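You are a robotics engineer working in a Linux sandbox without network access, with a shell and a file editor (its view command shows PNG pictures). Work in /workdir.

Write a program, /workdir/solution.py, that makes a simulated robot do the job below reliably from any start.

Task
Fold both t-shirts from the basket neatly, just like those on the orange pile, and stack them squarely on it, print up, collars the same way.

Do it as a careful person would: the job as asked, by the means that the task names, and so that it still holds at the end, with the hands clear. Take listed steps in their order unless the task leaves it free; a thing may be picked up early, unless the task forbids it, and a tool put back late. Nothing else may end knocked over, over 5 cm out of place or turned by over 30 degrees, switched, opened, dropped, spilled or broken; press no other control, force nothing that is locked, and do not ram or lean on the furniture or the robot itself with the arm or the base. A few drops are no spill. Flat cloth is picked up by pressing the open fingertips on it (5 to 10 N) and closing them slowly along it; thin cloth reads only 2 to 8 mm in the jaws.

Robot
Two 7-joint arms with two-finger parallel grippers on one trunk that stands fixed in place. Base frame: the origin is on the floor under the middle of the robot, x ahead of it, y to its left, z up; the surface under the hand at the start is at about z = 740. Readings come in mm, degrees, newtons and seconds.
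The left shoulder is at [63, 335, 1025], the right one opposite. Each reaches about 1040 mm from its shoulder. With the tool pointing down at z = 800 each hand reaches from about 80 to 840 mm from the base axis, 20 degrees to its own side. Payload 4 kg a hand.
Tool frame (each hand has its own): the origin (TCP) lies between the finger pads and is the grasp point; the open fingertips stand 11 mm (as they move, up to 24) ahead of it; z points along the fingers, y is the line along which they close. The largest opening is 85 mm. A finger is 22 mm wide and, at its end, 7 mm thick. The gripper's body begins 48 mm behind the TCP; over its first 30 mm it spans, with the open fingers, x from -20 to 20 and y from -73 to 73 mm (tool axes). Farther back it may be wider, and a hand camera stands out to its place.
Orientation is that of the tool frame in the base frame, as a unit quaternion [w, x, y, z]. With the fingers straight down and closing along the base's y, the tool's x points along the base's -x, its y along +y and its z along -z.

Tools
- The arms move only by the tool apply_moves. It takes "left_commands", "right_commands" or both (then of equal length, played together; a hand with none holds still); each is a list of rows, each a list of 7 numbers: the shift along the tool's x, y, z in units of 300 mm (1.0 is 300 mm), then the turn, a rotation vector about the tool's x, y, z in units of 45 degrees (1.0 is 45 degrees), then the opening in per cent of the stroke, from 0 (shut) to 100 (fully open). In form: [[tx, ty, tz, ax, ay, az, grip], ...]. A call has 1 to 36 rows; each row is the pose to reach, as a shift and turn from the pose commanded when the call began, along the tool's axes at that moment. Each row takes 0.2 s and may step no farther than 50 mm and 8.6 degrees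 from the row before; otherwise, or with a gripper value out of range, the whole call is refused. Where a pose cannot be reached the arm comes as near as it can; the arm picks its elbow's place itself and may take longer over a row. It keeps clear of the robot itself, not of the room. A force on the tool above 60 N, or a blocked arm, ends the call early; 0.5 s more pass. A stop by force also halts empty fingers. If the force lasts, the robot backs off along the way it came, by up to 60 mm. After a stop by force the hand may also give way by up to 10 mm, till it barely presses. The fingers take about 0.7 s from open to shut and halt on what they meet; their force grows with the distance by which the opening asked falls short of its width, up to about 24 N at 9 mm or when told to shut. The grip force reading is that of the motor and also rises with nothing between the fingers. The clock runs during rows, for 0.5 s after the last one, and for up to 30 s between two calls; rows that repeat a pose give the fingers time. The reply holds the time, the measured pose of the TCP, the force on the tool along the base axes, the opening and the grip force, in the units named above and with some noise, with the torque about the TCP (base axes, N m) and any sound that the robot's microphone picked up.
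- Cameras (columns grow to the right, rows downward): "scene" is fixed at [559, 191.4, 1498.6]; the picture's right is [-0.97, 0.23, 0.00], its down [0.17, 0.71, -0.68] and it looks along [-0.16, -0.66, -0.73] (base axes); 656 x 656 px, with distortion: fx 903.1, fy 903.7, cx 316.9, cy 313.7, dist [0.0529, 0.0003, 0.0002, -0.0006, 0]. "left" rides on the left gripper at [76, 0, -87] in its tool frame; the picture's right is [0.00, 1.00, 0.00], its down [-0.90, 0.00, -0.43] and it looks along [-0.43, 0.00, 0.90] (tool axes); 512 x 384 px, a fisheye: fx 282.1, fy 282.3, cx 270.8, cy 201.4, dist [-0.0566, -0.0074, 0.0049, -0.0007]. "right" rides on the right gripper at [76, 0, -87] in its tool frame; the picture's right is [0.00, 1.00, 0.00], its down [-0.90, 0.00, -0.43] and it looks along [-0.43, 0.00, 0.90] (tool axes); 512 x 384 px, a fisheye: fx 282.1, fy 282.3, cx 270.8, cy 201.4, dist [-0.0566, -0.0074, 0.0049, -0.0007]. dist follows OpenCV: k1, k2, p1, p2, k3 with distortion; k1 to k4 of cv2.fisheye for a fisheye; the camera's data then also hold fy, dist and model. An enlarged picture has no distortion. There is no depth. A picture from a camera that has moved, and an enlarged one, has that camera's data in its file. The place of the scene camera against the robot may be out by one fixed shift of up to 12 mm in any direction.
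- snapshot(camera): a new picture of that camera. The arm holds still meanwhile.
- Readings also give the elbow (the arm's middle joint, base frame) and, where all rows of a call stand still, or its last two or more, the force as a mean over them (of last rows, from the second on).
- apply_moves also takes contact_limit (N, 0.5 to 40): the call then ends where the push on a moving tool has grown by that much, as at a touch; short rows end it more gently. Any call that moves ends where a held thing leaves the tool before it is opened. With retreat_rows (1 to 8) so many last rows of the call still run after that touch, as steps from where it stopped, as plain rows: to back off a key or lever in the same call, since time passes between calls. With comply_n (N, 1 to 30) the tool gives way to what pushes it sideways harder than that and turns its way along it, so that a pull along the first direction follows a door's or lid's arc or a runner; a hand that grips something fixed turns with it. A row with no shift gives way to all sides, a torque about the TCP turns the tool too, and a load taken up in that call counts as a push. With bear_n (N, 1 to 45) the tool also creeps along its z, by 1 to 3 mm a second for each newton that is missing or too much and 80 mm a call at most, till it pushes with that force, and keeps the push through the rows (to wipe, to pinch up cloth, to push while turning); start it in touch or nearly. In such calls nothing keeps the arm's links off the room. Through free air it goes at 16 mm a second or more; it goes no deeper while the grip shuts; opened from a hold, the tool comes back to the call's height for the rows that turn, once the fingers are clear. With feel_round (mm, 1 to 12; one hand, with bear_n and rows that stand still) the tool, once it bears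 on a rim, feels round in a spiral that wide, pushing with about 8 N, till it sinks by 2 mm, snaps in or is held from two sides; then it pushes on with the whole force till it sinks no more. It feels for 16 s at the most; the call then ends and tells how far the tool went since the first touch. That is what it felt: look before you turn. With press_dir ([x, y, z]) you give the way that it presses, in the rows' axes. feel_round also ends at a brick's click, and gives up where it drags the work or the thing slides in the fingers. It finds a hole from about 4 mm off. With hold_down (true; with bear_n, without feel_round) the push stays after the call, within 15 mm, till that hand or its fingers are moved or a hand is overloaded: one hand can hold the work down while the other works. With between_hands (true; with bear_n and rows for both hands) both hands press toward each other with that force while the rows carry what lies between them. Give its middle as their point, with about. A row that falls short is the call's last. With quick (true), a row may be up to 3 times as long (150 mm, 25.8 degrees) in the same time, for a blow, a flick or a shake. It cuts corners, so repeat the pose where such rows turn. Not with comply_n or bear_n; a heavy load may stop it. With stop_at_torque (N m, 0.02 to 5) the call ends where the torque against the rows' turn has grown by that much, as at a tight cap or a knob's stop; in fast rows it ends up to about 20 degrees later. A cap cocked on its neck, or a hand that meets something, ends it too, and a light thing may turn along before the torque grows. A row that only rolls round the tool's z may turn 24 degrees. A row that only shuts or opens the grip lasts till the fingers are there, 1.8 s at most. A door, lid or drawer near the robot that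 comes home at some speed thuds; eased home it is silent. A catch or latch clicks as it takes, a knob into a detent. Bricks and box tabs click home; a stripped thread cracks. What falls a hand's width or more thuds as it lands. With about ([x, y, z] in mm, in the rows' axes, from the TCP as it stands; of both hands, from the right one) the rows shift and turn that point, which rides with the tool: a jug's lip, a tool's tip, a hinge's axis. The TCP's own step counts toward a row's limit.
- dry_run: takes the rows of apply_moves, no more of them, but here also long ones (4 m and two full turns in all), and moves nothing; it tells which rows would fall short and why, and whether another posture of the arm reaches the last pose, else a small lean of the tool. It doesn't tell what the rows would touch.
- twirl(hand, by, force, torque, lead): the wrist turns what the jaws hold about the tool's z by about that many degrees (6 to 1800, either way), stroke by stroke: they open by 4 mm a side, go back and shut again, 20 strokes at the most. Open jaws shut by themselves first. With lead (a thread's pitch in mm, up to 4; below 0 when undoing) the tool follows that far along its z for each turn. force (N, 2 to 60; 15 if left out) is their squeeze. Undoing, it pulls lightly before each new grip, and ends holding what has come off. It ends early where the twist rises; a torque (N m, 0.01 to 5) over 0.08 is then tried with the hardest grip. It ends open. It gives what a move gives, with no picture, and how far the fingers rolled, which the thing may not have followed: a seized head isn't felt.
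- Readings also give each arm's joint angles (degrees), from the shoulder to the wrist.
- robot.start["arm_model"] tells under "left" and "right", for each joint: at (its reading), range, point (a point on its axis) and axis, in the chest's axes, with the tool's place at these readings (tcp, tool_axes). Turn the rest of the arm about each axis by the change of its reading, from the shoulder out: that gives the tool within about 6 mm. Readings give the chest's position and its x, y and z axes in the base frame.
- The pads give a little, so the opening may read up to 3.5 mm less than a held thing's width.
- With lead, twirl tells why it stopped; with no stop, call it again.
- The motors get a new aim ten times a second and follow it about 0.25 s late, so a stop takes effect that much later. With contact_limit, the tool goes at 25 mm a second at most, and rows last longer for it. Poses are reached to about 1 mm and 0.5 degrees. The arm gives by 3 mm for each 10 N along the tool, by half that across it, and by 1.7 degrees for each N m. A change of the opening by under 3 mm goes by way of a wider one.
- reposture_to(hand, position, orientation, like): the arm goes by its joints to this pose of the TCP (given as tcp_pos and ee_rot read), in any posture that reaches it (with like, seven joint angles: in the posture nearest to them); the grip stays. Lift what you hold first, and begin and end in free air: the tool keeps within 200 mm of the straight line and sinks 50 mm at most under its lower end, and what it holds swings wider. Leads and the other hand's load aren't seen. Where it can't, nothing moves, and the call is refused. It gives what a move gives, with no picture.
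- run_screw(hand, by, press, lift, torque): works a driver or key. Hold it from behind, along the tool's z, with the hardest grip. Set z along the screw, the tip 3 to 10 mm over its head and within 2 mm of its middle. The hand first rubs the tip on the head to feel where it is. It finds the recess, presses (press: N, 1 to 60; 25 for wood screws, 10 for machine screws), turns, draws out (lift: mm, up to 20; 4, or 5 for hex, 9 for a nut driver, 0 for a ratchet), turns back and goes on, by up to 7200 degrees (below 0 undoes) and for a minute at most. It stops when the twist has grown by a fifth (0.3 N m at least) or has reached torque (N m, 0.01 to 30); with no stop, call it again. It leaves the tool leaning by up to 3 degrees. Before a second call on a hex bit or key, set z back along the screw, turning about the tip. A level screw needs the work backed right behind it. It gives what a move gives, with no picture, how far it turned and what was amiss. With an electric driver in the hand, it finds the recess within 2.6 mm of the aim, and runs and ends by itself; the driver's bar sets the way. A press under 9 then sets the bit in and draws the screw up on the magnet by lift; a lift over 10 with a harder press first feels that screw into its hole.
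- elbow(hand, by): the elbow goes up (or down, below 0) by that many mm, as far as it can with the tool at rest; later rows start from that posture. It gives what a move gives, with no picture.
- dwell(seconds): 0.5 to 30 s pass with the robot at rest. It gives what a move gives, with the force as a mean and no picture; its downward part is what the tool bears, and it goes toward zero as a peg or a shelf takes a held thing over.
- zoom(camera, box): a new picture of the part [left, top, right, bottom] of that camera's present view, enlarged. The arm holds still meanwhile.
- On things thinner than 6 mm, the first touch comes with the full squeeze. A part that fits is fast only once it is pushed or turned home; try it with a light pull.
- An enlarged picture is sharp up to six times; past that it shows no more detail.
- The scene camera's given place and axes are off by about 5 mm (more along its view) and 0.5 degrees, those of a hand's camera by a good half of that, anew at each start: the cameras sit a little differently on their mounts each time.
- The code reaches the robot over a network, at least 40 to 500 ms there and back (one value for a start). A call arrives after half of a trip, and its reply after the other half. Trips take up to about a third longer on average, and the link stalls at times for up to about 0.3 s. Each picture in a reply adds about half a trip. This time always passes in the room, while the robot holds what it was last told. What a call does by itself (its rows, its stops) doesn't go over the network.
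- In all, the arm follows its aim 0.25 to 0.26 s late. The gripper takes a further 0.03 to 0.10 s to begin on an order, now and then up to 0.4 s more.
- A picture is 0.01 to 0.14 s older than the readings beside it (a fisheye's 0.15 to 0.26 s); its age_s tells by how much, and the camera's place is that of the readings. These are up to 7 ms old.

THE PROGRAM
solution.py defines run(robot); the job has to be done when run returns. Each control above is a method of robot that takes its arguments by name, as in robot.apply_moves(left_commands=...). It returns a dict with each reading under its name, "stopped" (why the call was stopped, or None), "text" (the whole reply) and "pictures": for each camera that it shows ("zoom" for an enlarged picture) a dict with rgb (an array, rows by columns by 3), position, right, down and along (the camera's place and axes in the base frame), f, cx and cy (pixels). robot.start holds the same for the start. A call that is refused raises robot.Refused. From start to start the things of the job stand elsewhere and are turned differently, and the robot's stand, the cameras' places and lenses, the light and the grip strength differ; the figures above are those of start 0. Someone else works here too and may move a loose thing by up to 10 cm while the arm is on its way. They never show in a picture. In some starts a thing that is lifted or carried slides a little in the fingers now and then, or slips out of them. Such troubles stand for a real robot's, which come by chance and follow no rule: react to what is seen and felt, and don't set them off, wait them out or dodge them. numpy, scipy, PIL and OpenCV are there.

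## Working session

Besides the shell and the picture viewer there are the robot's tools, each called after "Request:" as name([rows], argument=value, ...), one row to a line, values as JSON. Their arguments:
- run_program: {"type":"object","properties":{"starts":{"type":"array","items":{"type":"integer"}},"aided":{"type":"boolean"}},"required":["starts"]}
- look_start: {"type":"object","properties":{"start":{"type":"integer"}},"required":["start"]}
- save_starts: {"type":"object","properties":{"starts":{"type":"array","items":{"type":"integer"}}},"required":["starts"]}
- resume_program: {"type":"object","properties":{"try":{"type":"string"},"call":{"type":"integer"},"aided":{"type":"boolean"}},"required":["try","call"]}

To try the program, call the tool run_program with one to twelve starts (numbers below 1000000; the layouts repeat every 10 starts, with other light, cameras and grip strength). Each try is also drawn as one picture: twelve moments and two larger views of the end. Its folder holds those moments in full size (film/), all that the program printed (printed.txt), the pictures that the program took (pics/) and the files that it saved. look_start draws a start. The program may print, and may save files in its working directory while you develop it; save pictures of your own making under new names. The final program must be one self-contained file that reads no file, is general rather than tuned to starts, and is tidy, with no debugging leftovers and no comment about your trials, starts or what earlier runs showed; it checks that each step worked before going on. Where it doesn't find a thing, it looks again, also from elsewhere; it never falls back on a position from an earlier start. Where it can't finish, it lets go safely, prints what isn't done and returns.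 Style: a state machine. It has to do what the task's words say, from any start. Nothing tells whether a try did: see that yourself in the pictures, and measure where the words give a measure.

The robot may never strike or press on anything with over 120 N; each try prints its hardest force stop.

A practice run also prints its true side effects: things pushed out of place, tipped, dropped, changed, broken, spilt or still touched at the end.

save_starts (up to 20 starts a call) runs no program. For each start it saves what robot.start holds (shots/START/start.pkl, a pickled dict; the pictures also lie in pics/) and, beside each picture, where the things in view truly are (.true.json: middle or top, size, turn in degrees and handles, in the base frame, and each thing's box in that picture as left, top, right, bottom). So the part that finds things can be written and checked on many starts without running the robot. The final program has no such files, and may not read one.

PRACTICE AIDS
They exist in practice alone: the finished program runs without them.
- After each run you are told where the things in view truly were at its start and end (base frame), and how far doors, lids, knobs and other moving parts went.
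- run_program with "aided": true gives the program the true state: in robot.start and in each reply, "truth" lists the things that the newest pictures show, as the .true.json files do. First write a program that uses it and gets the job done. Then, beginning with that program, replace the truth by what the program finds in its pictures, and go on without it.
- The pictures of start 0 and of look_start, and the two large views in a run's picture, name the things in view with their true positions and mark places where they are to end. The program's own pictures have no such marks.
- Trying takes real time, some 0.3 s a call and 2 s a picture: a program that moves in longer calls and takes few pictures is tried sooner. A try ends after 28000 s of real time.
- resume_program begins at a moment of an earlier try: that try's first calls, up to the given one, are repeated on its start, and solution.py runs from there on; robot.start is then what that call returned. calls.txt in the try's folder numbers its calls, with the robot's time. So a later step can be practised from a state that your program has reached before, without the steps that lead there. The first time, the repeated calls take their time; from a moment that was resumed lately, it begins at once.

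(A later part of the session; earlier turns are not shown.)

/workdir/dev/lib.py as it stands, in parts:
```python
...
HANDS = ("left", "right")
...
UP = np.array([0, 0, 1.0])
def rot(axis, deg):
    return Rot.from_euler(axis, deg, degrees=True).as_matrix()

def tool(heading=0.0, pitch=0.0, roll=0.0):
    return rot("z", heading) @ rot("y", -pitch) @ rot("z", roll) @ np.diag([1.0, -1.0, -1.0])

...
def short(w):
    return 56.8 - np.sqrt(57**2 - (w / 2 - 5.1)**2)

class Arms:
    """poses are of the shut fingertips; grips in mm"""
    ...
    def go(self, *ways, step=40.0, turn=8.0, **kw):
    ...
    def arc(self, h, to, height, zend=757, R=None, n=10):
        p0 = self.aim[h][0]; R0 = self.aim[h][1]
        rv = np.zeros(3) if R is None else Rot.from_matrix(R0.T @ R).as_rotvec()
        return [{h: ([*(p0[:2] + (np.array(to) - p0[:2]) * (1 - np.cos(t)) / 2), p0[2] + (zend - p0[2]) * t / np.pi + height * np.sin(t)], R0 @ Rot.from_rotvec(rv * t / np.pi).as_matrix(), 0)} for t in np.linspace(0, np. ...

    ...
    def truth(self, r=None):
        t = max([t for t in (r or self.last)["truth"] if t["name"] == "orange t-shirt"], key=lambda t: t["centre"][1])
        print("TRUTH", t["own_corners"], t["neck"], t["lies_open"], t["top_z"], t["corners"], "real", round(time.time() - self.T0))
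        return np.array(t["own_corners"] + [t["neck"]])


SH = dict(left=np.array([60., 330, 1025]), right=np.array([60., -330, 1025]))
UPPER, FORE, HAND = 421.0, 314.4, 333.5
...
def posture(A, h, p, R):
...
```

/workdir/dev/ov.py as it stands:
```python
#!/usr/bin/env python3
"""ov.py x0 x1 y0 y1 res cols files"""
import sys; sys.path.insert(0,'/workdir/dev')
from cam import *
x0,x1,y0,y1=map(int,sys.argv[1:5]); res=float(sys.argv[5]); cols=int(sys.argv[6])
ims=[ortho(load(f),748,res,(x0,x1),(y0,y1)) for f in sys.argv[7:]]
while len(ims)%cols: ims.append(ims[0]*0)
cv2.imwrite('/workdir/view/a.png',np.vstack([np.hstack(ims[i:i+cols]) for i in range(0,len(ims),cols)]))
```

Request:
resume_program(try="004_start5", call=35, aided=true)

```text
start 5: the program ran to its end; ended at 90 s after 10 calls; force stops 0; side effects: none; picture: runs/007_start5/film.png
truly, at the start (base frame, mm): orange t-shirt middle [571.0, -463.0, 770.0], its own corners (two of the hem, then the upper outer ends) [[553.0, -455.0, 745.0], [587.0, -514.0, 745.0], [609.0, -550.0, 749.0], [505.0, -390.0, 745.0]], the middle of its top edge [571.0, -578.0, 745.0], 24% lying open; orange t-shirt middle [332.0, -470.0, 766.0], its own corners (two of the hem, then the upper outer ends) [[383.0, -464.0, 749.0], [364.0, -472.0, 746.0], [294.0, -413.0, 745.0], [416.0, -549.0, 745.0]], the middle of its top edge [284.0, -515.0, 746.0], 23% lying open; shirt basket middle [456.0, -479.0, 765.0], turned -90.0 degrees; folded orange t-shirt middle [407.0, 216.0, 771.0], turned -70.0 degrees; folded orange t-shirt middle [416.0, 225.0, 750.0], turned -72.0 degrees
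truly, at the end (base frame, mm): orange t-shirt middle [571.0, -463.0, 770.0], its own corners (two of the hem, then the upper outer ends) [[553.0, -455.0, 745.0], [587.0, -514.0, 745.0], [609.0, -550.0, 749.0], [505.0, -390.0, 745.0]], the middle of its top edge [571.0, -578.0, 745.0], 24% lying open; orange t-shirt middle [591.0, -81.0, 744.0], its own corners (two of the hem, then the upper outer ends) [[812.0, 76.0, 743.0], [816.0, -223.0, 751.0], [478.0, -322.0, 744.0], [489.0, 149.0, 751.0]], the middle of its top edge [399.0, -82.0, 742.0], 95% lying open; folded orange t-shirt middle [407.0, 216.0, 771.0], turned -70.0 degrees
7 Tue Dec 22 13:40:04 2026
posture right [25.9 36.8  0.  87.8 -0.  55.4 19.1] [25.5, 36.9, -0.5, 87.8, 0.4, 55.3, 19.1] 3.0/2 [ 0.   0.2 -0.5] None
posture left [ 21.6  55.8   0.   51.6  15.9  62.1 -57.8] [21.8, 56.0, 0.9, 51.0, 14.8, 62.5, -56.9] 3.0/2 [-0.2 -0.1 -0.3] None
3 rows 1.2s/2   | l tip [750.9, 142.1, 781.1] err [-1.1, -0.9, 1.1] o 40.3 F [-0.4, -0.1, -0.1] | r tip [519.0, -108.5, 781.6] err [-1.0, -1.5, 1.6] o 39.7 F [-0.3, -0.1, 0.6]
3 rows 1.2s/4   | l tip [753.3, 143.9, 743.4] err [0.8, 0.6, 3.1] o 40.7 F [-0.7, 0.0, 4.9] | r tip [520.6, -105.9, 740.6] err [0.6, 1.1, 0.4] o 39.7 F [-0.6, -0.2, 3.4]
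4 rows 6.7s/41   | l tip [751.6, 143.5, 752.1] err [-0.4, 0.5, -1.3] o 3.4 F [-0.5, 0.1, -0.6] | r tip [519.8, -107.3, 751.6] err [-0.2, -0.3, -1.3] o 3.8 F [-0.2, 0.3, 0.7]
16 rows 4.0s/46   | l tip [830.4, 87.0, 1128.8] err [0.4, 3.0, -1.2] o 3.4 F [-0.2, -0.4, -0.8] | r tip [830.2, -258.6, 1130.2] err [0.2, 1.4, 0.2] o 3.8 F [-0.3, 0.8, -0.8]
TRUTH [[860.0, 69.0, 786.0], [886.0, -229.0, 784.0], [825.0, -319.0, 1101.0], [808.0, 138.0, 1090.0]] [784.0, -82.0, 1098.0] 0.26 1144.0 [[808.0, 138.0, 1090.0], [825.0, -319.0, 1101.0], [843.0, -322.0, 1090.0], [862.0, 135.0, 1067.0]] real 97
[18.1, 43.3, 2.7, 36.0, -2.7, 61.7, -96.7] [2.2, 42.0, -9.7, 36.0, 8.5, 68.2, 81.7]
15 rows 3.8s/23   | l tip [469.2, 83.0, 758.0] err [2.8, -1.0, 2.0] o 3.4 F [-0.7, 0.0, -0.1] | r tip [467.2, -256.6, 754.9] err [0.8, 3.4, -1.1] o 3.8 F [0.1, -1.1, 0.8]
5 rows 1.0s/6   | l tip [453.1, 83.8, 758.5] err [16.7, -0.2, -81.5] o 21.5 F [0.2, 0.3, -0.9] | r tip [459.1, -257.8, 754.3] err [22.7, 2.2, -85.7] o 22.1 F [0.0, 0.7, 0.1] right hand out of reach, approached as far as the arm can: row 2 (row 2: joint 4 at its end (1 is at the shoulder); short by 6.0 mm and 0.0 degrees)
[72.1, 42.7, 34.9, 129.0, 5.5, -6.8, -135.2] [24.2, 37.9, 9.0, 145.1, -7.8, -31.4, 79.3]
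6 rows 3.4s/4   | l tip [480.9, 30.7, 1133.2] err [0.9, 0.7, 3.2] o 85.2 F [0.9, 0.2, -0.4] | r tip [477.2, -236.4, 1129.3] err [-2.8, -6.4, -0.7] o 85.2 F [0.0, 0.2, 0.7]
joints [23.5, 19.4, -30.5, 68.2, 23.9, 83.4, -51.4] [95.7, 15.1, 101.9, 89.7, -16.9, 75.6, 5.8]
TRUTH [[812.0, 76.0, 743.0], [816.0, -223.0, 751.0], [478.0, -322.0, 744.0], [489.0, 149.0, 751.0]] [399.0, -82.0, 742.0] 0.95 770.0 [[481.0, 146.0, 758.0], [478.0, -322.0, 744.0], [814.0, -229.0, 742.0], [812.0, 76.0, 743.0]] real 131
```

Request:
resume_program(try="004_start5", call=35, aided=true)

```text
start 5: the program ran to its end; ended at 91 s after 10 calls; force stops 0; side effects: none; picture: runs/008_start5/film.png
truly, at the start (base frame, mm): orange t-shirt middle [571.0, -463.0, 770.0], its own corners (two of the hem, then the upper outer ends) [[553.0, -455.0, 745.0], [587.0, -514.0, 745.0], [609.0, -550.0, 749.0], [505.0, -390.0, 745.0]], the middle of its top edge [571.0, -578.0, 745.0], 24% lying open; orange t-shirt middle [332.0, -470.0, 766.0], its own corners (two of the hem, then the upper outer ends) [[383.0, -464.0, 749.0], [364.0, -472.0, 746.0], [294.0, -413.0, 745.0], [416.0, -549.0, 745.0]], the middle of its top edge [284.0, -515.0, 746.0], 23% lying open; shirt basket middle [456.0, -479.0, 765.0], turned -90.0 degrees; folded orange t-shirt middle [407.0, 216.0, 771.0], turned -70.0 degrees; folded orange t-shirt middle [416.0, 225.0, 750.0], turned -72.0 degrees
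truly, at the end (base frame, mm): orange t-shirt middle [571.0, -463.0, 770.0], its own corners (two of the hem, then the upper outer ends) [[553.0, -455.0, 745.0], [587.0, -514.0, 745.0], [609.0, -550.0, 749.0], [505.0, -390.0, 745.0]], the middle of its top edge [571.0, -578.0, 745.0], 24% lying open; orange t-shirt middle [601.0, -80.0, 747.0], its own corners (two of the hem, then the upper outer ends) [[798.0, 58.0, 744.0], [816.0, -227.0, 751.0], [480.0, -320.0, 747.0], [498.0, 152.0, 756.0]], the middle of its top edge [463.0, -70.0, 742.0], 85% lying open; folded orange t-shirt middle [392.0, 222.0, 771.0], turned -75.0 degrees
8 Tue Dec 22 13:42:55 2026
posture right [21.3 33.7  0.  93.9 -0.  52.4 23.7] [20.6, 33.7, -0.9, 93.8, 0.9, 52.5, 22.9] 3.2/3 [-0.2 -0.4 -0.1] None
posture left [ 19.1  61.3   0.   39.7  14.6  67.7 -53.3] [19.3, 61.5, 1.1, 39.0, 13.5, 68.0, -52.7] 3.1/2 [ 0.7 -0.2  0.4] None
3 rows 1.1s/2   | l tip [788.8, 159.3, 780.6] err [-1.2, -0.7, 0.6] o 40.5 F [0.0, -0.7, 0.6] | r tip [509.1, -156.5, 781.5] err [-0.9, -1.5, 1.5] o 39.9 F [0.3, -1.0, 0.7]
3 rows 1.2s/4   | l tip [791.7, 161.0, 743.6] err [1.2, 0.7, 3.3] o 40.8 F [0.0, 0.0, 3.6] | r tip [510.2, -153.7, 740.4] err [0.2, 1.3, 0.2] o 39.9 F [-0.6, -0.6, 4.5]
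4 rows 6.7s/37   | l tip [789.5, 159.8, 751.4] err [-0.5, -0.2, -1.5] o 3.7 F [0.3, 0.3, 0.1] | r tip [509.8, -154.8, 752.4] err [-0.2, 0.2, -0.8] o 2.9 F [0.2, 0.0, 0.9]
16 rows 4.6s/48   | l tip [828.8, 126.3, 1129.4] err [-1.2, 2.3, -0.6] o 3.6 F [0.0, 0.2, -0.9] | r tip [831.6, -299.3, 1129.6] err [1.6, 0.7, -0.4] o 2.9 F [0.0, 0.1, -0.9]
TRUTH [[809.0, 69.0, 801.0], [827.0, -228.0, 792.0], [823.0, -322.0, 1130.0], [830.0, 156.0, 1115.0]] [783.0, -78.0, 1066.0] 0.17 1147.0 [[832.0, 160.0, 1121.0], [823.0, -322.0, 1130.0], [836.0, -327.0, 1130.0], [848.0, 162.0, 1122.0]] real 96
[15.4, 42.9, 2.5, 35.6, -2.5, 64.5, -93.8] [-0.8, 43.2, -10.2, 33.0, 8.7, 71.2, 85.1]
14 rows 4.4s/42   | l tip [491.4, 124.2, 755.8] err [1.0, 0.2, -0.2] o 3.6 F [-0.3, 0.1, 0.2] | r tip [490.4, -297.5, 754.5] err [0.0, 2.5, -1.5] o 2.9 F [-0.5, 0.4, -0.7]
5 rows 1.9s/17   | l tip [460.4, 122.1, 841.4] err [-0.0, -1.9, 1.4] o 21.8 F [0.1, 0.3, 0.3] | r tip [458.4, -298.9, 837.4] err [-2.0, 1.1, -2.6] o 22.2 F [0.4, 0.6, -0.9]
[51.7, 24.3, 20.9, 121.2, 7.9, 19.1, -120.9] [7.7, 18.2, 2.4, 132.3, 5.7, 9.8, 79.0]
6 rows 2.5s/3   | l tip [481.7, 31.6, 1132.6] err [1.7, 1.6, 2.6] o 85.3 F [-0.3, -0.3, 0.4] | r tip [479.8, -232.2, 1128.9] err [-0.2, -2.2, -1.1] o 85.1 F [0.5, 0.2, -0.8]
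joints [19.6, 20.4, -36.9, 68.3, 26.8, 84.1, -53.8] [54.9, 1.7, 39.8, 88.5, 3.8, 72.8, -15.6]
TRUTH [[798.0, 58.0, 744.0], [816.0, -227.0, 751.0], [480.0, -320.0, 747.0], [498.0, 152.0, 756.0]] [463.0, -70.0, 742.0] 0.85 779.0 [[489.0, 145.0, 759.0], [488.0, -329.0, 747.0], [815.0, -231.0, 742.0], [811.0, 66.0, 750.0]] real 160
```

```bash
cd /workdir; dev/ov.py 300 900 -400 200 1 2 $(ls runs/007_start5/pics/*zoom.png | tail -n 1) $(ls runs/008_start5/pics/*zoom.png | tail -n 1)
```

```text
(no output)
```

View /workdir/view/a.png

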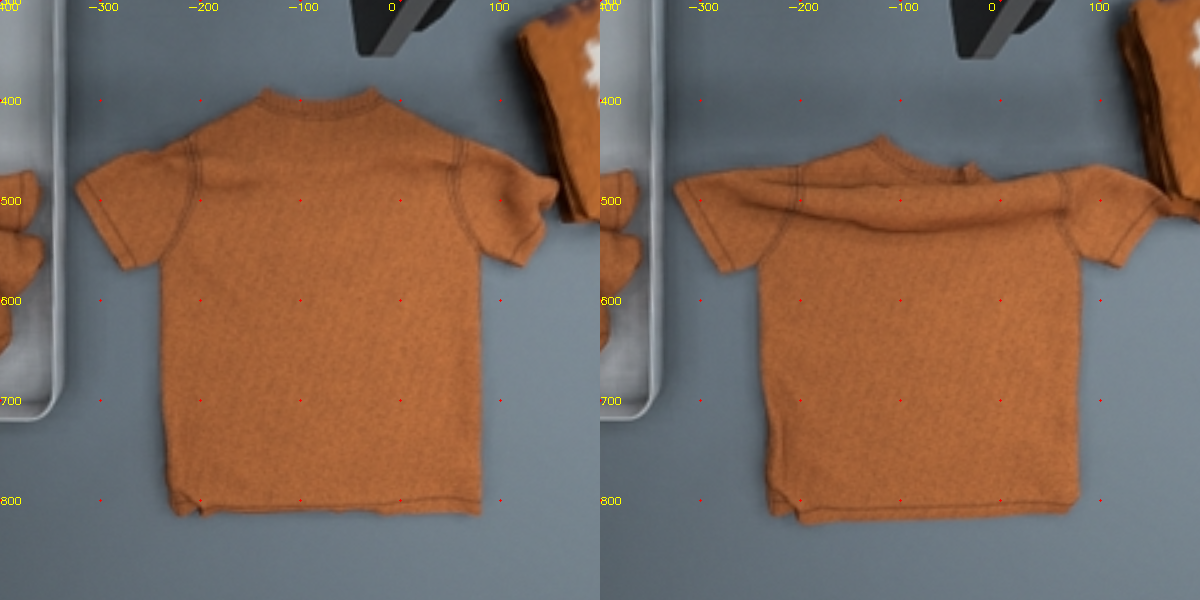

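```bash
cd /workdir; cat >> dev/lib.py <<'EOF'

def pinch3(A, force=6, z=742, rows=6, w=40, **g):
    """g: hand=(xy of the inner finger, R, outward direction); the inner finger stays put"""
    def at(h, o, zz):
        xy, R, out = g[h]
        c = R[:, 1] * np.sign(R[:2, 1] @ np.array(out))
        p = np.array([*xy, zz]) + short(o) * R[:, 2] + c * o / 2 * [1, 1, 0]
        p[2] += abs(c[2]) * (o / 2 + 7) + abs(R[2, 0]) * 9
        return (p, R, o)
    for h, (xy, R, out) in g.items():
        posture(A, h, at(h, w, 850)[0], R)
    A.go({h: at(h, w, 785) for h in g}, dict(rows=1))
    r = A.go({h: at(h, w, z + 8) for h in g}, {h: at(h, w, z) for h in g} | dict(rows=2))
    zz = {h: z + .3 * (r[h + "_ft_force"][2] - force) for h in g}
    A.go(*[{h: at(h, o, zz[h]) for h in g} for o in np.linspace(w, 0, rows + 1)], {h: at(h, 0, zz[h] + 3) for h in g}, {h: at(h, 0, zz[h] + 10) for h in g})

def both_ways(a, b):
    return [x | y for x, y in zip(a, b)]

def let_go(A, hands, back=22):
    P = {h: A.aim[h] for h in hands}
    def d(R):
        v = -R[:, 2].copy(); v[2] *= .5
        return v / np.linalg.norm(v)
    A.go({h: (p + 2 * d(R), R, 20) for h, (p, R, g) in P.items()}, {h: (p + 6 * d(R), R, 20) for h, (p, R, g) in P.items()}, {h: (p + back * d(R), R, 20) for h, (p, R, g) in P.items()}, {h: (p + back * d(R) + 80 * UP, R, 20) for h, (p, R, g) in P.items()})

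def look2(A, x=480, y=-90):
    for h in sorted(HANDS, key=lambda h: -abs(A.aim[h][0][1] - SH[h][1])):
        posture(A, h, [x, y + (200 if h == "left" else -130), 1130], tool(0, 18))
    A.go(dict(left=(None, None, 85), right=(None, None, 85)))
    return A.truth(A.robot.zoom(camera="right", box=[20, 0, 340, 290]))

EOF
cat > dev/e6.py <<'EOF'
def run(robot):
    A = Arms(robot)
    yc = -81
    posture(A, "left", [450, 100, 1000], tool())
    pinch3(A, right=((783, yc - 130), tool(0, 15), (0, -1)), left=((522, yc - 192), tool(0, 20), (0, -1)))
    robot.snapshot(camera="scene")
    A.go(*both_ways(A.arc("right", (783, yc - 48), 32, 756, rot("x", -28) @ tool(0, 25)), A.arc("left", (522, yc + 14), 75, 756, rot("x", -45) @ tool(0, 10))))
    robot.snapshot(camera="scene")
    let_go(A, HANDS)
    look2(A)
    pinch3(A, left=((783, yc + 135), tool(0, 20), (0, 1)), right=((525, yc + 192), tool(0, 10), (0, 1)))
    A.go(*both_ways(A.arc("left", (783, yc + 43), 34, 756, rot("x", 20) @ tool(0, 38)), A.arc("right", (525, yc - 14), 75, 762, rot("x", 45) @ tool(0, 10))))
    robot.snapshot(camera="scene")
    let_go(A, HANDS)
    look2(A)
EOF
cat dev/lib.py dev/e6.py > solution.py; tail -1 runs/007_start5/calls.txt
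```

```text
45 89.7 s zoom
```

Request:
resume_program(try="007_start5", call=45, aided=true)

```text
start 5: the program crashed; ended at 97 s after 3 calls; force stops 0; side effects: none; picture: runs/009_start5/film.png
truly, at the start (base frame, mm): orange t-shirt middle [571.0, -463.0, 770.0], its own corners (two of the hem, then the upper outer ends) [[553.0, -455.0, 745.0], [587.0, -514.0, 745.0], [609.0, -550.0, 749.0], [505.0, -390.0, 745.0]], the middle of its top edge [571.0, -578.0, 745.0], 24% lying open; orange t-shirt middle [332.0, -470.0, 766.0], its own corners (two of the hem, then the upper outer ends) [[383.0, -464.0, 749.0], [364.0, -472.0, 746.0], [294.0, -413.0, 745.0], [416.0, -549.0, 745.0]], the middle of its top edge [284.0, -515.0, 746.0], 23% lying open; shirt basket middle [456.0, -479.0, 765.0], turned -90.0 degrees; folded orange t-shirt middle [407.0, 216.0, 771.0], turned -70.0 degrees; folded orange t-shirt middle [416.0, 225.0, 750.0], turned -72.0 degrees
truly, at the end (base frame, mm): orange t-shirt middle [571.0, -463.0, 770.0], its own corners (two of the hem, then the upper outer ends) [[553.0, -455.0, 745.0], [587.0, -514.0, 745.0], [609.0, -550.0, 749.0], [505.0, -390.0, 745.0]], the middle of its top edge [571.0, -578.0, 745.0], 24% lying open; orange t-shirt middle [591.0, -81.0, 744.0], its own corners (two of the hem, then the upper outer ends) [[812.0, 76.0, 743.0], [816.0, -223.0, 751.0], [478.0, -322.0, 744.0], [489.0, 149.0, 751.0]], the middle of its top edge [399.0, -82.0, 742.0], 95% lying open; folded orange t-shirt middle [407.0, 216.0, 771.0], turned -70.0 degrees; folded orange t-shirt middle [416.0, 225.0, 750.0], turned -72.0 degrees; shirt basket middle [456.0, -479.0, 765.0], turned -90.0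 degrees
posture left [ 30.5  20.9   0.   84.8   0.   74.3 -30.5] [29.9, 21.0, -0.6, 84.6, 0.0, 74.5, -30.3] 2.2/2 [-0.4 -0.1 -0.1] None
posture right [  8.8  55.    0.   52.4   2.7  57.8 -10. ] [8.8, 54.9, 0.2, 52.6, 2.6, 57.6, -10.1] 5.2/5 [ 0.1 -0.3  0.1] None
Traceback (most recent call last):
  File "solution.py", line 197, in run
    pinch3(A, right=((783, yc - 130), tool(0, 15), (0, -1)), left=((522, yc - 192), tool(0, 20), (0, -1)))
    ~~~~~~^^^^^^^^^^^^^^^^^^^^^^^^^^^^^^^^^^^^^^^^^^^^^^^^^^^^^^^^^^^^^^^^^^^^^^^^^^^^^^^^^^^^^^^^^^^^^^^^
  File "solution.py", line 171, in pinch3
    posture(A, h, at(h, w, 850)[0], R)
    ~~~~~~~^^^^^^^^^^^^^^^^^^^^^^^^^^^
  File "solution.py", line 147, in posture
    A.last = r = A.robot.reposture_to(hand=h, position=(np.array(p) - TIP * R[:, 2]).tolist(), orientation=quat(R), like=[float(v) for v in like])
                 ~~~~~~~~~~~~~~~~~~~~^^^^^^^^^^^^^^^^^^^^^^^^^^^^^^^^^^^^^^^^^^^^^^^^^^^^^^^^^^^^^^^^^^^^^^^^^^^^^^^^^^^^^^^^^^^^^^^^^^^^^^^^^^^^^
Refused: it found no way there; nothing moved
```

```bash
cd /workdir; dev/ov.py 300 900 -400 200 1 2 $(ls runs/009_start5/pics/*zoom.png | tail -n 2)
```

```text
(no output)
```

View /workdir/view/a.png

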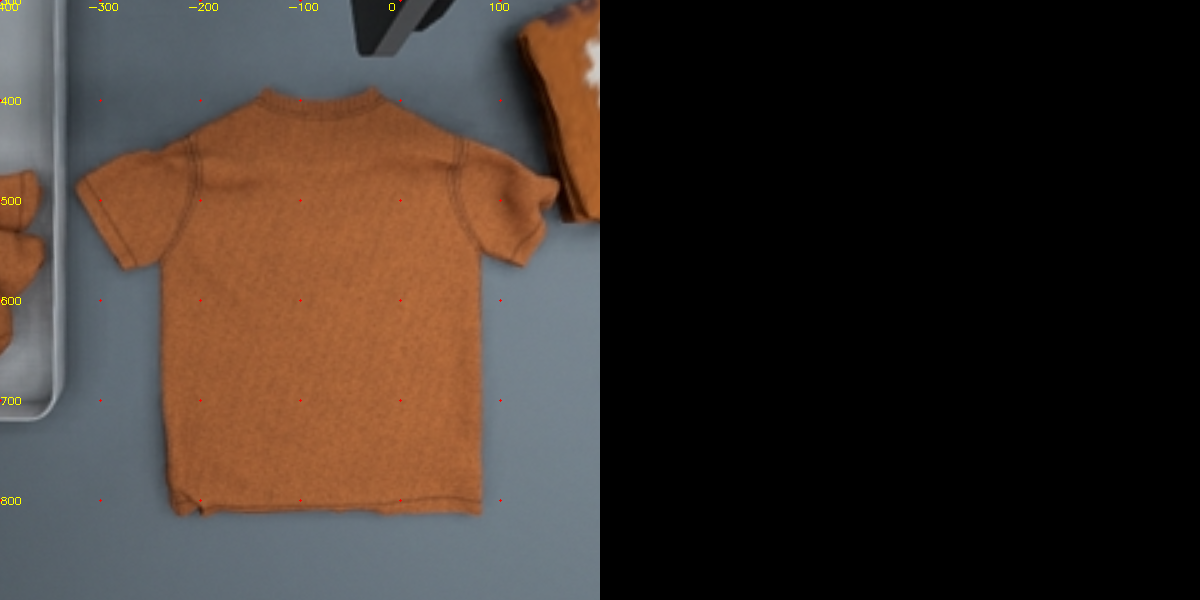

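```bash
cd /workdir/dev; cat > clr.py <<'EOF'
from lib import *
def shape(h,p,R,sw=0):
    w = np.asarray(p, float) - HAND * R[:, 2]
    d = w - SH[h]; D = np.linalg.norm(d); d = d / D
    a = (D * D + UPPER**2 - FORE**2) / (2 * D)
    up = UP - d * d[2]; up /= np.linalg.norm(up)
    side=np.cross(up,d)*(1 if h=='left' else -1)
    e = SH[h] + a * d + np.sqrt(max(UPPER**2 - a * a, 0)) * (up*np.cos(np.radians(sw))+side*np.sin(np.radians(sw)))
    t=np.linspace(0,1,12)[:,None]
    return np.vstack([SH[h]+(e-SH[h])*t,e+(w-e)*t,w+R[:,2]*260*t]),D,e
def cl(pl,Rl,pr,Rr,sl=0,sr=0):
    a,Da,ea=shape('left',pl,Rl,sl);b,Db,eb=shape('right',pr,Rr,sr)
    return int(np.linalg.norm(a[:,None]-b,axis=2).min()),int(Da),int(Db),eb.round().tolist()
if __name__=='__main__':
  for z in (850,745):
    print(z,cl([522,-293,z],tool(0,20),[783,-231,z],tool(0,15)))
    for sr in (0,30,60):
      for lr in (0,10):
        for pl in (0,20,35):
          print(z,sr,lr,pl,[cl([522,-293,z],tool(0,pl),[783,-231,z],rot('x',lr)@tool(0,pr),0,sr) for pr in (10,25)])
EOF
python3 clr.py
```

```text
850 (83, 726, 660, [400.0, -277.0, 1267.0])
850 0 0 0 [(44, 791, 689, [420.0, -276.0, 1237.0]), (49, 791, 603, [371.0, -277.0, 1304.0])]
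850 0 0 20 [(56, 726, 689, [420.0, -276.0, 1237.0]), (109, 726, 603, [371.0, -277.0, 1304.0])]
850 0 0 35 [(50, 686, 689, [420.0, -276.0, 1237.0]), (97, 686, 603, [371.0, -277.0, 1304.0])]
850 0 10 0 [(36, 791, 682, [419.0, -307.0, 1243.0]), (31, 791, 596, [372.0, -305.0, 1307.0])]
850 0 10 20 [(65, 726, 682, [419.0, -307.0, 1243.0]), (105, 726, 596, [372.0, -305.0, 1307.0])]
850 0 10 35 [(62, 686, 682, [419.0, -307.0, 1243.0]), (106, 686, 596, [372.0, -305.0, 1307.0])]
850 30 0 0 [(28, 791, 689, [433.0, -338.0, 1221.0]), (26, 791, 603, [394.0, -378.0, 1277.0])]
850 30 0 20 [(60, 726, 689, [433.0, -338.0, 1221.0]), (105, 726, 603, [394.0, -378.0, 1277.0])]
850 30 0 35 [(60, 686, 689, [433.0, -338.0, 1221.0]), (108, 686, 603, [394.0, -378.0, 1277.0])]
850 30 10 0 [(56, 791, 682, [427.0, -374.0, 1226.0]), (46, 791, 596, [386.0, -410.0, 1279.0])]
850 30 10 20 [(90, 726, 682, [427.0, -374.0, 1226.0]), (121, 726, 596, [386.0, -410.0, 1279.0])]
850 30 10 35 [(80, 686, 682, [427.0, -374.0, 1226.0]), (125, 686, 596, [386.0, -410.0, 1279.0])]
850 60 0 0 [(44, 791, 689, [450.0, -382.0, 1176.0]), (43, 791, 603, [422.0, -450.0, 1203.0])]
850 60 0 20 [(84, 726, 689, [450.0, -382.0, 1176.0]), (123, 726, 603, [422.0, -450.0, 1203.0])]
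850 60 0 35 [(73, 686, 689, [450.0, -382.0, 1176.0]), (121, 686, 603, [422.0, -450.0, 1203.0])]
850 60 10 0 [(84, 791, 682, [441.0, -423.0, 1178.0]), (72, 791, 596, [408.0, -486.0, 1203.0])]
850 60 10 20 [(119, 726, 682, [441.0, -423.0, 1178.0]), (145, 726, 596, [408.0, -486.0, 1203.0])]
850 60 10 35 [(100, 686, 682, [441.0, -423.0, 1178.0]), (145, 686, 596, [408.0, -486.0, 1203.0])]
745 (119, 714, 645, [427.0, -273.0, 1223.0])
745 0 0 0 [(84, 777, 674, [440.0, -273.0, 1198.0]), (73, 777, 590, [408.0, -271.0, 1254.0])]
745 0 0 20 [(101, 714, 674, [440.0, -273.0, 1198.0]), (142, 714, 590, [408.0, -271.0, 1254.0])]
745 0 0 35 [(101, 679, 674, [440.0, -273.0, 1198.0]), (129, 679, 590, [408.0, -271.0, 1254.0])]
745 0 10 0 [(78, 777, 667, [441.0, -306.0, 1202.0]), (55, 777, 584, [411.0, -302.0, 1255.0])]
745 0 10 20 [(114, 714, 667, [441.0, -306.0, 1202.0]), (147, 714, 584, [411.0, -302.0, 1255.0])]
745 0 10 35 [(113, 679, 667, [441.0, -306.0, 1202.0]), (139, 679, 584, [411.0, -302.0, 1255.0])]
745 30 0 0 [(69, 777, 674, [452.0, -345.0, 1179.0]), (54, 777, 590, [428.0, -377.0, 1225.0])]
745 30 0 20 [(108, 714, 674, [452.0, -345.0, 1179.0]), (144, 714, 590, [428.0, -377.0, 1225.0])]
745 30 0 35 [(113, 679, 674, [452.0, -345.0, 1179.0]), (146, 679, 590, [428.0, -377.0, 1225.0])]
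745 30 10 0 [(86, 777, 667, [447.0, -382.0, 1182.0]), (62, 777, 584, [421.0, -411.0, 1226.0])]
745 30 10 20 [(127, 714, 667, [447.0, -382.0, 1182.0]), (153, 714, 584, [421.0, -411.0, 1226.0])]
745 30 10 35 [(127, 679, 667, [447.0, -382.0, 1182.0]), (160, 679, 584, [421.0, -411.0, 1226.0])]
745 60 0 0 [(63, 777, 674, [463.0, -397.0, 1126.0]), (51, 777, 590, [444.0, -454.0, 1146.0])]
745 60 0 20 [(105, 714, 674, [463.0, -397.0, 1126.0]), (143, 714, 590, [444.0, -454.0, 1146.0])]
745 60 0 35 [(107, 679, 674, [463.0, -397.0, 1126.0]), (141, 679, 590, [444.0, -454.0, 1146.0])]
745 60 10 0 [(96, 777, 667, [454.0, -437.0, 1126.0]), (78, 777, 584, [430.0, -491.0, 1146.0])]
745 60 10 20 [(136, 714, 667, [454.0, -437.0, 1126.0]), (162, 714, 584, [430.0, -491.0, 1146.0])]
745 60 10 35 [(126, 679, 667, [454.0, -437.0, 1126.0]), (160, 679, 584, [430.0, -491.0, 1146.0])]
```

```bash
cd /workdir/dev; cat > lay.py <<'EOF'
import numpy as np, cv2
L={0:(460,-475,390,259,24),1:(605,-424,522,290,20),2:(618,-322,524,346,21),3:(519,-426,428,188,-3),4:(561,-373,494,317,2),5:(456,-479,411,220,20),6:(517,-425,462,290,15),7:(462,-368,360,255,6),8:(612,-424,521,274,11),9:(614,-323,540,390,0),'w':(618,-375,560,235,20)}
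half=np.array([[0,0],[160,0],[160,250],[193,243],[240,328],[133,392],[54,428],[0,416.]])
poly=np.vstack([half[1:],half[-2:0:-1]*[-1,1]])
pts=np.vstack([a+(b-a)*t for a,b in zip(poly,np.roll(poly,-1,0)) for t in np.linspace(0,1,10)])
pts=np.vstack([pts,[[245,275],[-245,275],[190,25],[-190,25]]])
SH=dict(l=np.array([60,330]),r=np.array([60,-330]))
for k,(bx,by,px,py,pa) in L.items():
    edge=bx-274
    def free(P):
        x,y=P[...,0],P[...,1]
        c,s=np.cos(np.radians(pa)),np.sin(np.radians(pa))
        u=(x-px)*c+(y-py)*s; v=-(x-px)*s+(y-py)*c
        return (x>edge+10)&(x<edge+780)&~((x<bx+260)&(y<by+150))&(np.hypot(np.maximum(abs(u)-105,0),np.maximum(abs(v)-90,0))>15)
    X,Y=np.meshgrid(np.arange(300,1000,10),np.arange(-400,400,10)); C=np.stack([X.ravel(),Y.ravel()],1)
    out=[]
    for phi in (0,20,30,45,60,90,-30,-60,-90,-120,-135,-150,-160,180,150,120):
        a=np.array([np.cos(np.radians(phi)),np.sin(np.radians(phi))]); l=np.array([-a[1],a[0]])
        W=lambda q:C[:,None]+np.array(q)[:,0,None]*l+(np.array(q)[:,1,None]-214)*a
        ok=free(W(pts)).all(1)
        D=0
        for q in ([[140,25],[205,285]],[[-140,25],[-205,285]]):
            P=W(q); d=lambda i,h:np.linalg.norm(P[:,i]-SH[h],axis=1)
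            o1,o2=np.maximum(d(0,'l'),d(1,'r')),np.maximum(d(1,'l'),d(0,'r'))
            D=np.maximum(D,np.minimum(o1,o2) if abs(a[1])<.1 else o2 if a[1]>0 else o1)
        out.append('%4d'%D[ok].min() if ok.any() else '   -')
    if k==0: print('   ',*['%4d'%p for p in (0,20,30,45,60,90,-30,-60,-90,-120,-135,-150,-160,180,150,120)])
    print('%3s'%k,*out)
EOF
python3 lay.py
```

```text
       0   20   30   45   60   90  -30  -60  -90 -120 -135 -150 -160  180  150  120
  0  555  660  641  849  862  679  807  670  613  736  711  719  742  738  745  681
  1  618  728  734  964  991  793 1002  827  761  883  883  809  836  912  930  868
  2  846  796  906  947  981  831 1069  933  965  897  889  868  894  965 1019  975
  3  648  859  856  885  930  894  962  939  907  855  936  700  716  755  833  923
  4  781  767  885  932  964  798 1009  884  902  870  864  826  852  894  948  940
  5  604  610  613  614  951  595  862  734  720  683  663  680  704  786  820  737
  6  565  694  685  901  976  677  935  781  675  843  758  775  800  848  884  830
  7  702  814  829  829  842  826  933  879  864  769  892  738  752  817  856  873
  8  627  741  930  965  993  806 1002  874  790  909  890  800  827  890  966  926
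  9  652  851  903  961 1005  768 1061  915  806  904  869  862  935  957 1035  966
  w  751  730  746 1018    -  750  994  943 1066  965  783  769  787  864  949    -
```

```bash
cd /workdir/dev; sed -i 's/\[190,25\],\[-190,25\]\]/[190,25],[-190,25],[0,100],[0,200],[0,300]]/' lay.py; python3 lay.py
```

```text
       0   20   30   45   60   90  -30  -60  -90 -120 -135 -150 -160  180  150  120
  0  555  802  829  849  862  679  807  670  613  736  770  750  742  738  745  681
  1  618  903  926  964  991  793 1002  827  761  883  883  851  997  913  930  868
  2  846  873  906  947  981  831 1069  933  965  897  889 1035 1062  967 1035  975
  3  784  859  856  885  930  894  962  939  907  855  936  984  978  886  944  923
  4  781  857  885  932  964  798 1009  884  902  870  864 1017 1032  915  996  940
  5  604  840  841  888  951  708  876  734  720  823  809  905  952  840  847  776
  6  565  845  872  901  976  710  935  781  675  843  830  793  938  848  884  830
  7  702  814  829  829  842  826  933  879  864  769  892  879  891  819  906  873
  8  627  901  930  965  993  806 1002  874  790  909  890 1018 1053  940  977  926
  9  652  859  903  961 1005  768 1061  915  806  904  869  862 1050  957 1035  966
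  w  874  956  987 1018    - 1001 1100 1050 1066  965 1061    - 1108 1020 1058    -
```

```bash
cd /workdir; sed -i 's/posture(A, h, at(h, w, 850)\[0\], R)/posture(A, h, at(h, w, 850)[0], R); A.go({h: at(h, w, 770)})/; s/A.go({h: at(h, w, 785) for h in g}, dict(rows=1))/A.go({h: at(h, w, 765) for h in g})/' dev/lib.py
cat > dev/e6.py <<'EOF'
def run(robot):
    A = Arms(robot)
    yc = -81
    posture(A, "right", [700, -400, 950], tool(0, 20))
    pinch3(A, left=((522, yc - 192), tool(0, 22), (0, -1)), right=((783, yc - 130), rot("x", 8) @ tool(0, 30), (0, -1)))
    robot.snapshot(camera="scene")
    A.go(*both_ways(A.arc("right", (783, yc - 48), 32, 756, rot("x", -10) @ tool(0, 28)), A.arc("left", (522, yc + 14), 75, 756, rot("x", -45) @ tool(0, 15))))
    robot.snapshot(camera="scene")
    let_go(A, HANDS)
    look2(A)
    posture(A, "left", [700, 300, 950], tool(0, 20))
    pinch3(A, right=((525, yc + 192), tool(0, 10), (0, 1)), left=((783, yc + 135), tool(0, 20), (0, 1)))
    A.go(*both_ways(A.arc("left", (783, yc + 43), 34, 756, rot("x", 10) @ tool(0, 32)), A.arc("right", (525, yc - 14), 75, 762, rot("x", 45) @ tool(0, 10))))
    robot.snapshot(camera="scene")
    let_go(A, HANDS)
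    look2(A)
EOF
cat dev/lib.py dev/e6.py > solution.py
```

```text
(no output)
```

Request:
resume_program(try="007_start5", call=45, aided=true)

```text
start 5: the program ran to its end; ended at 149 s after 31 calls; force stops 0; side effects: none; picture: runs/010_start5/film.png
truly, at the start (base frame, mm): orange t-shirt middle [571.0, -463.0, 770.0], its own corners (two of the hem, then the upper outer ends) [[553.0, -455.0, 745.0], [587.0, -514.0, 745.0], [609.0, -550.0, 749.0], [505.0, -390.0, 745.0]], the middle of its top edge [571.0, -578.0, 745.0], 24% lying open; orange t-shirt middle [332.0, -470.0, 766.0], its own corners (two of the hem, then the upper outer ends) [[383.0, -464.0, 749.0], [364.0, -472.0, 746.0], [294.0, -413.0, 745.0], [416.0, -549.0, 745.0]], the middle of its top edge [284.0, -515.0, 746.0], 23% lying open; shirt basket middle [456.0, -479.0, 765.0], turned -90.0 degrees; folded orange t-shirt middle [407.0, 216.0, 771.0], turned -70.0 degrees; folded orange t-shirt middle [416.0, 225.0, 750.0], turned -72.0 degrees
truly, at the end (base frame, mm): orange t-shirt middle [577.0, -442.0, 770.0], its own corners (two of the hem, then the upper outer ends) [[559.0, -435.0, 745.0], [596.0, -492.0, 745.0], [619.0, -527.0, 749.0], [508.0, -371.0, 745.0]], the middle of its top edge [582.0, -556.0, 745.0], 24% lying open; orange t-shirt middle [597.0, -104.0, 746.0], its own corners (two of the hem, then the upper outer ends) [[812.0, -40.0, 763.0], [798.0, -153.0, 761.0], [519.0, -310.0, 746.0], [506.0, -90.0, 776.0]], the middle of its top edge [398.0, -82.0, 742.0], 65% lying open; folded orange t-shirt middle [402.0, 221.0, 771.0], turned -66.0 degrees; folded orange t-shirt middle [414.0, 226.0, 750.0], turned -71.0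 degrees
  0.8] None
1 rows 1.4s/1   | l tip [480.2, 110.0, 1130.2] err [0.2, 0.0, 0.2] o 85.1 F [-0.1, -0.3, -0.1] | r tip [479.7, -219.7, 1130.1] err [-0.3, 0.3, 0.1] o 85.3 F [0.6, 0.4, 1.3]
TRUTH [[811.0, 79.0, 742.0], [798.0, -154.0, 761.0], [519.0, -310.0, 746.0], [489.0, 149.0, 751.0]] [398.0, -83.0, 742.0] 0.87 769.0 [[481.0, 146.0, 757.0], [519.0, -310.0, 746.0], [825.0, -159.0, 750.0], [811.0, 79.0, 742.0]] real 108
posture left [ 3.3 33.6  0.  77.3  1.5 49.1 -4. ] [3.1, 33.7, 0.3, 77.0, 0.9, 49.4, -3.2] 2.5/2 [-0.1  0.6 -0.5] None
posture right [ 48.5  50.1   0.   61.6   8.5  61.8 -52.1] [48.5, 50.2, 0.0, 61.5, 8.7, 61.9, -52.3] 2.8/3 [-0.2 -0.1 -0.7] None
2 rows 1.0s/2   | r tip [526.6, 131.5, 770.8] err [1.3, 0.5, 1.0] o 40.2 F [-0.9, 0.4, 1.0]
posture left [ 22.8  58.2   0.   47.    9.1  56.6 -26.6] [22.9, 58.3, 0.5, 46.5, 8.5, 57.1, -26.0] 2.0/5 [ 0.  -0.2  0.1] None
2 rows 2.7s/3   | l tip [783.1, 74.8, 771.9] err [-0.5, 0.8, 0.4] o 40.1 F [0.8, 0.4, 0.0]
1 rows 0.8s/4   | l tip [782.9, 73.9, 766.5] err [-0.7, -0.1, 0.0] o 40.1 F [-0.4, 0.1, -0.5] | r tip [526.9, 130.2, 766.1] err [1.6, -0.8, 1.3] o 40.2 F [1.0, -1.2, 2.2]
3 rows 1.1s/8   | l tip [783.6, 73.5, 743.4] err [0.0, -0.5, -0.1] o 40.1 F [0.2, -0.5, 2.4] | r tip [525.8, 131.5, 744.8] err [0.5, 0.5, 3.0] o 40.6 F [0.6, -3.2, 5.9]
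9 rows 2.4s/21   | l tip [783.3, 54.3, 755.1] err [0.3, 0.3, 1.2] o 2.0 F [-0.1, 0.7, -0.3] | r tip [524.3, 112.2, 752.9] err [-0.7, 1.2, -0.6] o 3.9 F [0.3, -0.2, -0.2]
10 rows 3.4s/30   | l tip [783.9, -36.2, 755.5] err [0.9, 1.8, -0.5] o 2.0 F [0.5, -0.5, -0.4] | r tip [525.3, -94.5, 761.4] err [0.3, 0.5, -0.6] o 3.9 F [-0.4, 0.0, 0.3]
5 rows 2.4s/15   | l tip [765.9, -44.2, 849.9] err [-0.7, -2.6, 0.9] o 20.1 F [-0.5, -0.4, -0.5] | r tip [521.4, -113.9, 852.6] err [1.2, 0.3, 1.0] o 19.8 F [0.1, 0.3, 0.7]
posture left [ 34.8   9.8   0.   78.9  10.4  76.6 -35.9] [33.1, 9.8, -1.6, 78.7, 10.6, 76.8, -35.6] 3.1/3 [-0.1  0.6 -0. ] None
posture right [ 19.1   2.9   0.   86.8   6.1  73.3 -20. ] [17.6, 2.9, -1.5, 86.5, 6.3, 73.6, -19.7] 3.6/3 [-0.2 -0.3  0.9] None
1 rows 1.3s/2   | l tip [480.3, 110.5, 1129.9] err [0.3, 0.5, -0.1] o 85.4 F [-0.2, -0.1, -0.2] | r tip [480.0, -220.4, 1129.7] err [0.0, -0.4, -0.3] o 85.1 F [-0.1, 0.2, -0.1]
TRUTH [[812.0, -40.0, 763.0], [798.0, -153.0, 761.0], [519.0, -310.0, 746.0], [506.0, -90.0, 776.0]] [398.0, -82.0, 742.0] 0.65 781.0 [[399.0, -2.0, 741.0], [519.0, -310.0, 746.0], [825.0, -159.0, 750.0], [815.0, 13.0, 753.0]] real 214
```

```bash
cd /workdir; dev/ov.py 300 900 -400 200 1 2 $(ls runs/010_start5/pics/*zoom.png | tail -n 2); tail -1 runs/010_start5/calls.txt
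```

```text
76 149.2 s zoom
```

View /workdir/view/a.png

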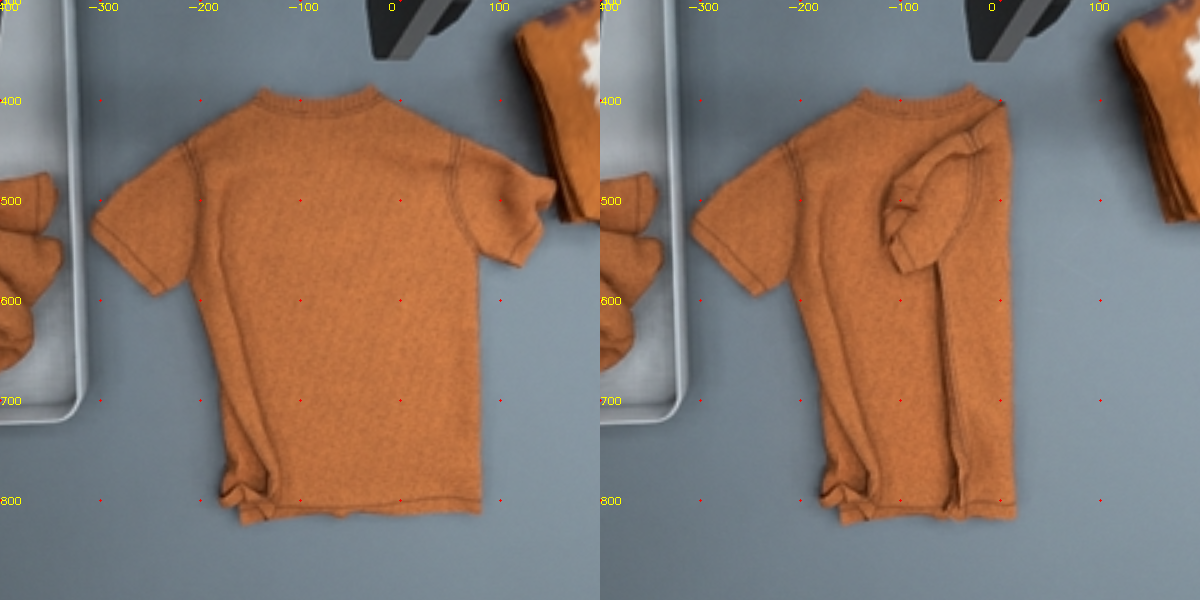

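```bash
cd /workdir; head -11 runs/010_start5/printed.txt | cut -c1-260
```

```text
posture right [-7.6 34.1  0.  76.4 -3.4 49.7  9.3] [-7.5, 34.0, 0.2, 76.4, -3.2, 49.7, 9.2] 5.4/5 [-0.1 -0.3  0.2] None
posture left [ 61.5  69.5   0.   22.5  19.7  77.8 -64. ] [61.0, 69.7, -2.1, 22.2, 21.5, 78.0, -64.4] 2.9/4 [-0.5 -0.3 -0.4] None
2 rows 1.1s/1   | l tip [520.0, -294.1, 774.9] err [-2.7, -1.1, 3.2] o 40.2 F [0.3, 0.4, 0.2]
posture right [ 6.1 45.5  0.  78.7 -9.  25.2 -1.1] [5.3, 45.6, -1.3, 78.8, -7.3, 25.0, -2.1] 2.0/2 [ 0.1  0.4 -0.2] None
2 rows 1.0s/2   | r tip [781.3, -230.9, 776.8] err [-2.6, -0.3, 0.1] o 40.2 F [-0.2, 0.3, 1.3]
1 rows 0.8s/1   | l tip [520.3, -293.0, 769.3] err [-2.4, 0.0, 2.6] o 40.2 F [-0.9, -0.3, 1.1] | r tip [782.0, -229.7, 771.6] err [-1.9, 0.9, -0.1] o 40.2 F [0.6, -0.4, 0.2]
3 rows 1.1s/7   | l tip [524.1, -294.9, 750.8] err [1.4, -1.9, 7.1] o 39.6 F [-1.6, 2.1, 7.7] | r tip [784.1, -229.9, 749.0] err [0.2, 0.7, 0.3] o 40.2 F [-0.3, -0.6, 0.3]
9 rows 2.4s/33   | l tip [523.7, -271.3, 753.8] err [1.7, 1.7, -2.0] o 0.0 F [0.4, -0.6, -0.1] | r tip [782.0, -211.9, 755.6] err [-1.0, -0.9, -0.1] o 2.5 F [-0.1, -1.3, 0.6]
10 rows 2.8s/30   | l tip [522.0, -69.5, 754.6] err [-0.0, -2.5, -1.4] o 0.0 F [0.2, -1.0, 0.1] | r tip [784.8, -129.6, 756.6] err [1.8, -0.6, 0.6] o 2.5 F [0.0, -1.0, -0.5]
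5 rows 1.6s/10   | l tip [515.5, -49.1, 847.2] err [0.5, -0.8, 1.9] o 20.1 F [-0.5, -0.6, 0.6] | r tip [767.6, -128.8, 851.8] err [0.3, -4.9, 1.3] o 20.2 F [0.3, -0.4, -0.4]
posture left [ 34.8   9.8   0.   78.9  10.4  76.6 -35.9] [32.6, 9.7, -2.6, 78.9, 11.2, 76.5, -36.4] 4.9/4 [ 0.3 -0.1  0.4] None
```

```bash
cd /workdir
cat > dev/e7.py <<'EOF'
def run(robot):
    A = Arms(robot)
    yc = -81
    posture(A, "right", [700, -400, 950], tool(0, 20))
    pinch3(A, w=36, left=((545, yc - 176), tool(0, 22), (0, -1)), right=((773, yc - 128), rot("x", 8) @ tool(0, 30), (0, -1)))
    A.go(*both_ways(A.arc("right", (773, yc - 50), 32, 756, rot("x", -10) @ tool(0, 28)), A.arc("left", (545, yc - 2), 75, 756, rot("x", -45) @ tool(0, 15))))
    let_go(A, HANDS)
    posture(A, "left", [600, 300, 950], tool(0, 20))
    pinch3(A, w=36, right=((545, yc + 180), tool(0, 10), (0, 1)), left=((783, yc + 135), tool(0, 20), (0, 1)))
    A.go(*both_ways(A.arc("left", (783, yc + 43), 34, 756, rot("x", 10) @ tool(0, 32)), A.arc("right", (545, yc - 2), 75, 762, rot("x", 45) @ tool(0, 10))))
    let_go(A, HANDS)
    look2(A)
    posture(A, "right", [450, -350, 1000], tool(0, 0))
    pinch3(A, w=50, left=((440, yc), tool(0, 0, -90), (-1, 0)))
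    A.go(*A.arc("left", (776, yc), 120, 764, tool(-25, 30, -65), n=16))
    let_go(A, ["left"])
    look2(A)
    posture(A, "right", [450, -350, 1000], tool(0, 0))
    pinch3(A, w=56, left=((636, yc), tool(0, 6, -90), (-1, 0)))
    a = np.array([np.cos(.35), np.sin(.35), 0]); c = np.array([407, 216, 782.])
    A.go(dict(left=([720, yc, 900], tool(-20, 25, -70), 0)), dict(left=([720, 0, 1020], tool(-20, 25, -70), 0)), dict(left=(c + 125 * a + 215 * UP, tool(20, 0, -90), 0)), dict(rows=2))
    A.truth(robot.snapshot(camera="scene"))
    A.go(dict(left=(c + 105 * a + 185 * UP, None, 0)), dict(left=(c + 10 * a + 125 * UP, None, 0)), dict(left=(c - 60 * a + 50 * UP, None, 0)), dict(left=(c - 78 * a + 16 * UP, None, 0)), step=30)
    let_go(A, ["left"])
    posture(A, "left", [330, 190, 1020], tool(20, 10))
    A.go(dict(left=(None, None, 85)))
    A.truth(robot.zoom(camera="left", box=[130, 0, 410, 280]))
    robot.snapshot(camera="scene")
EOF
cat dev/lib.py dev/e7.py > solution.py
```

```text
(no output)
```

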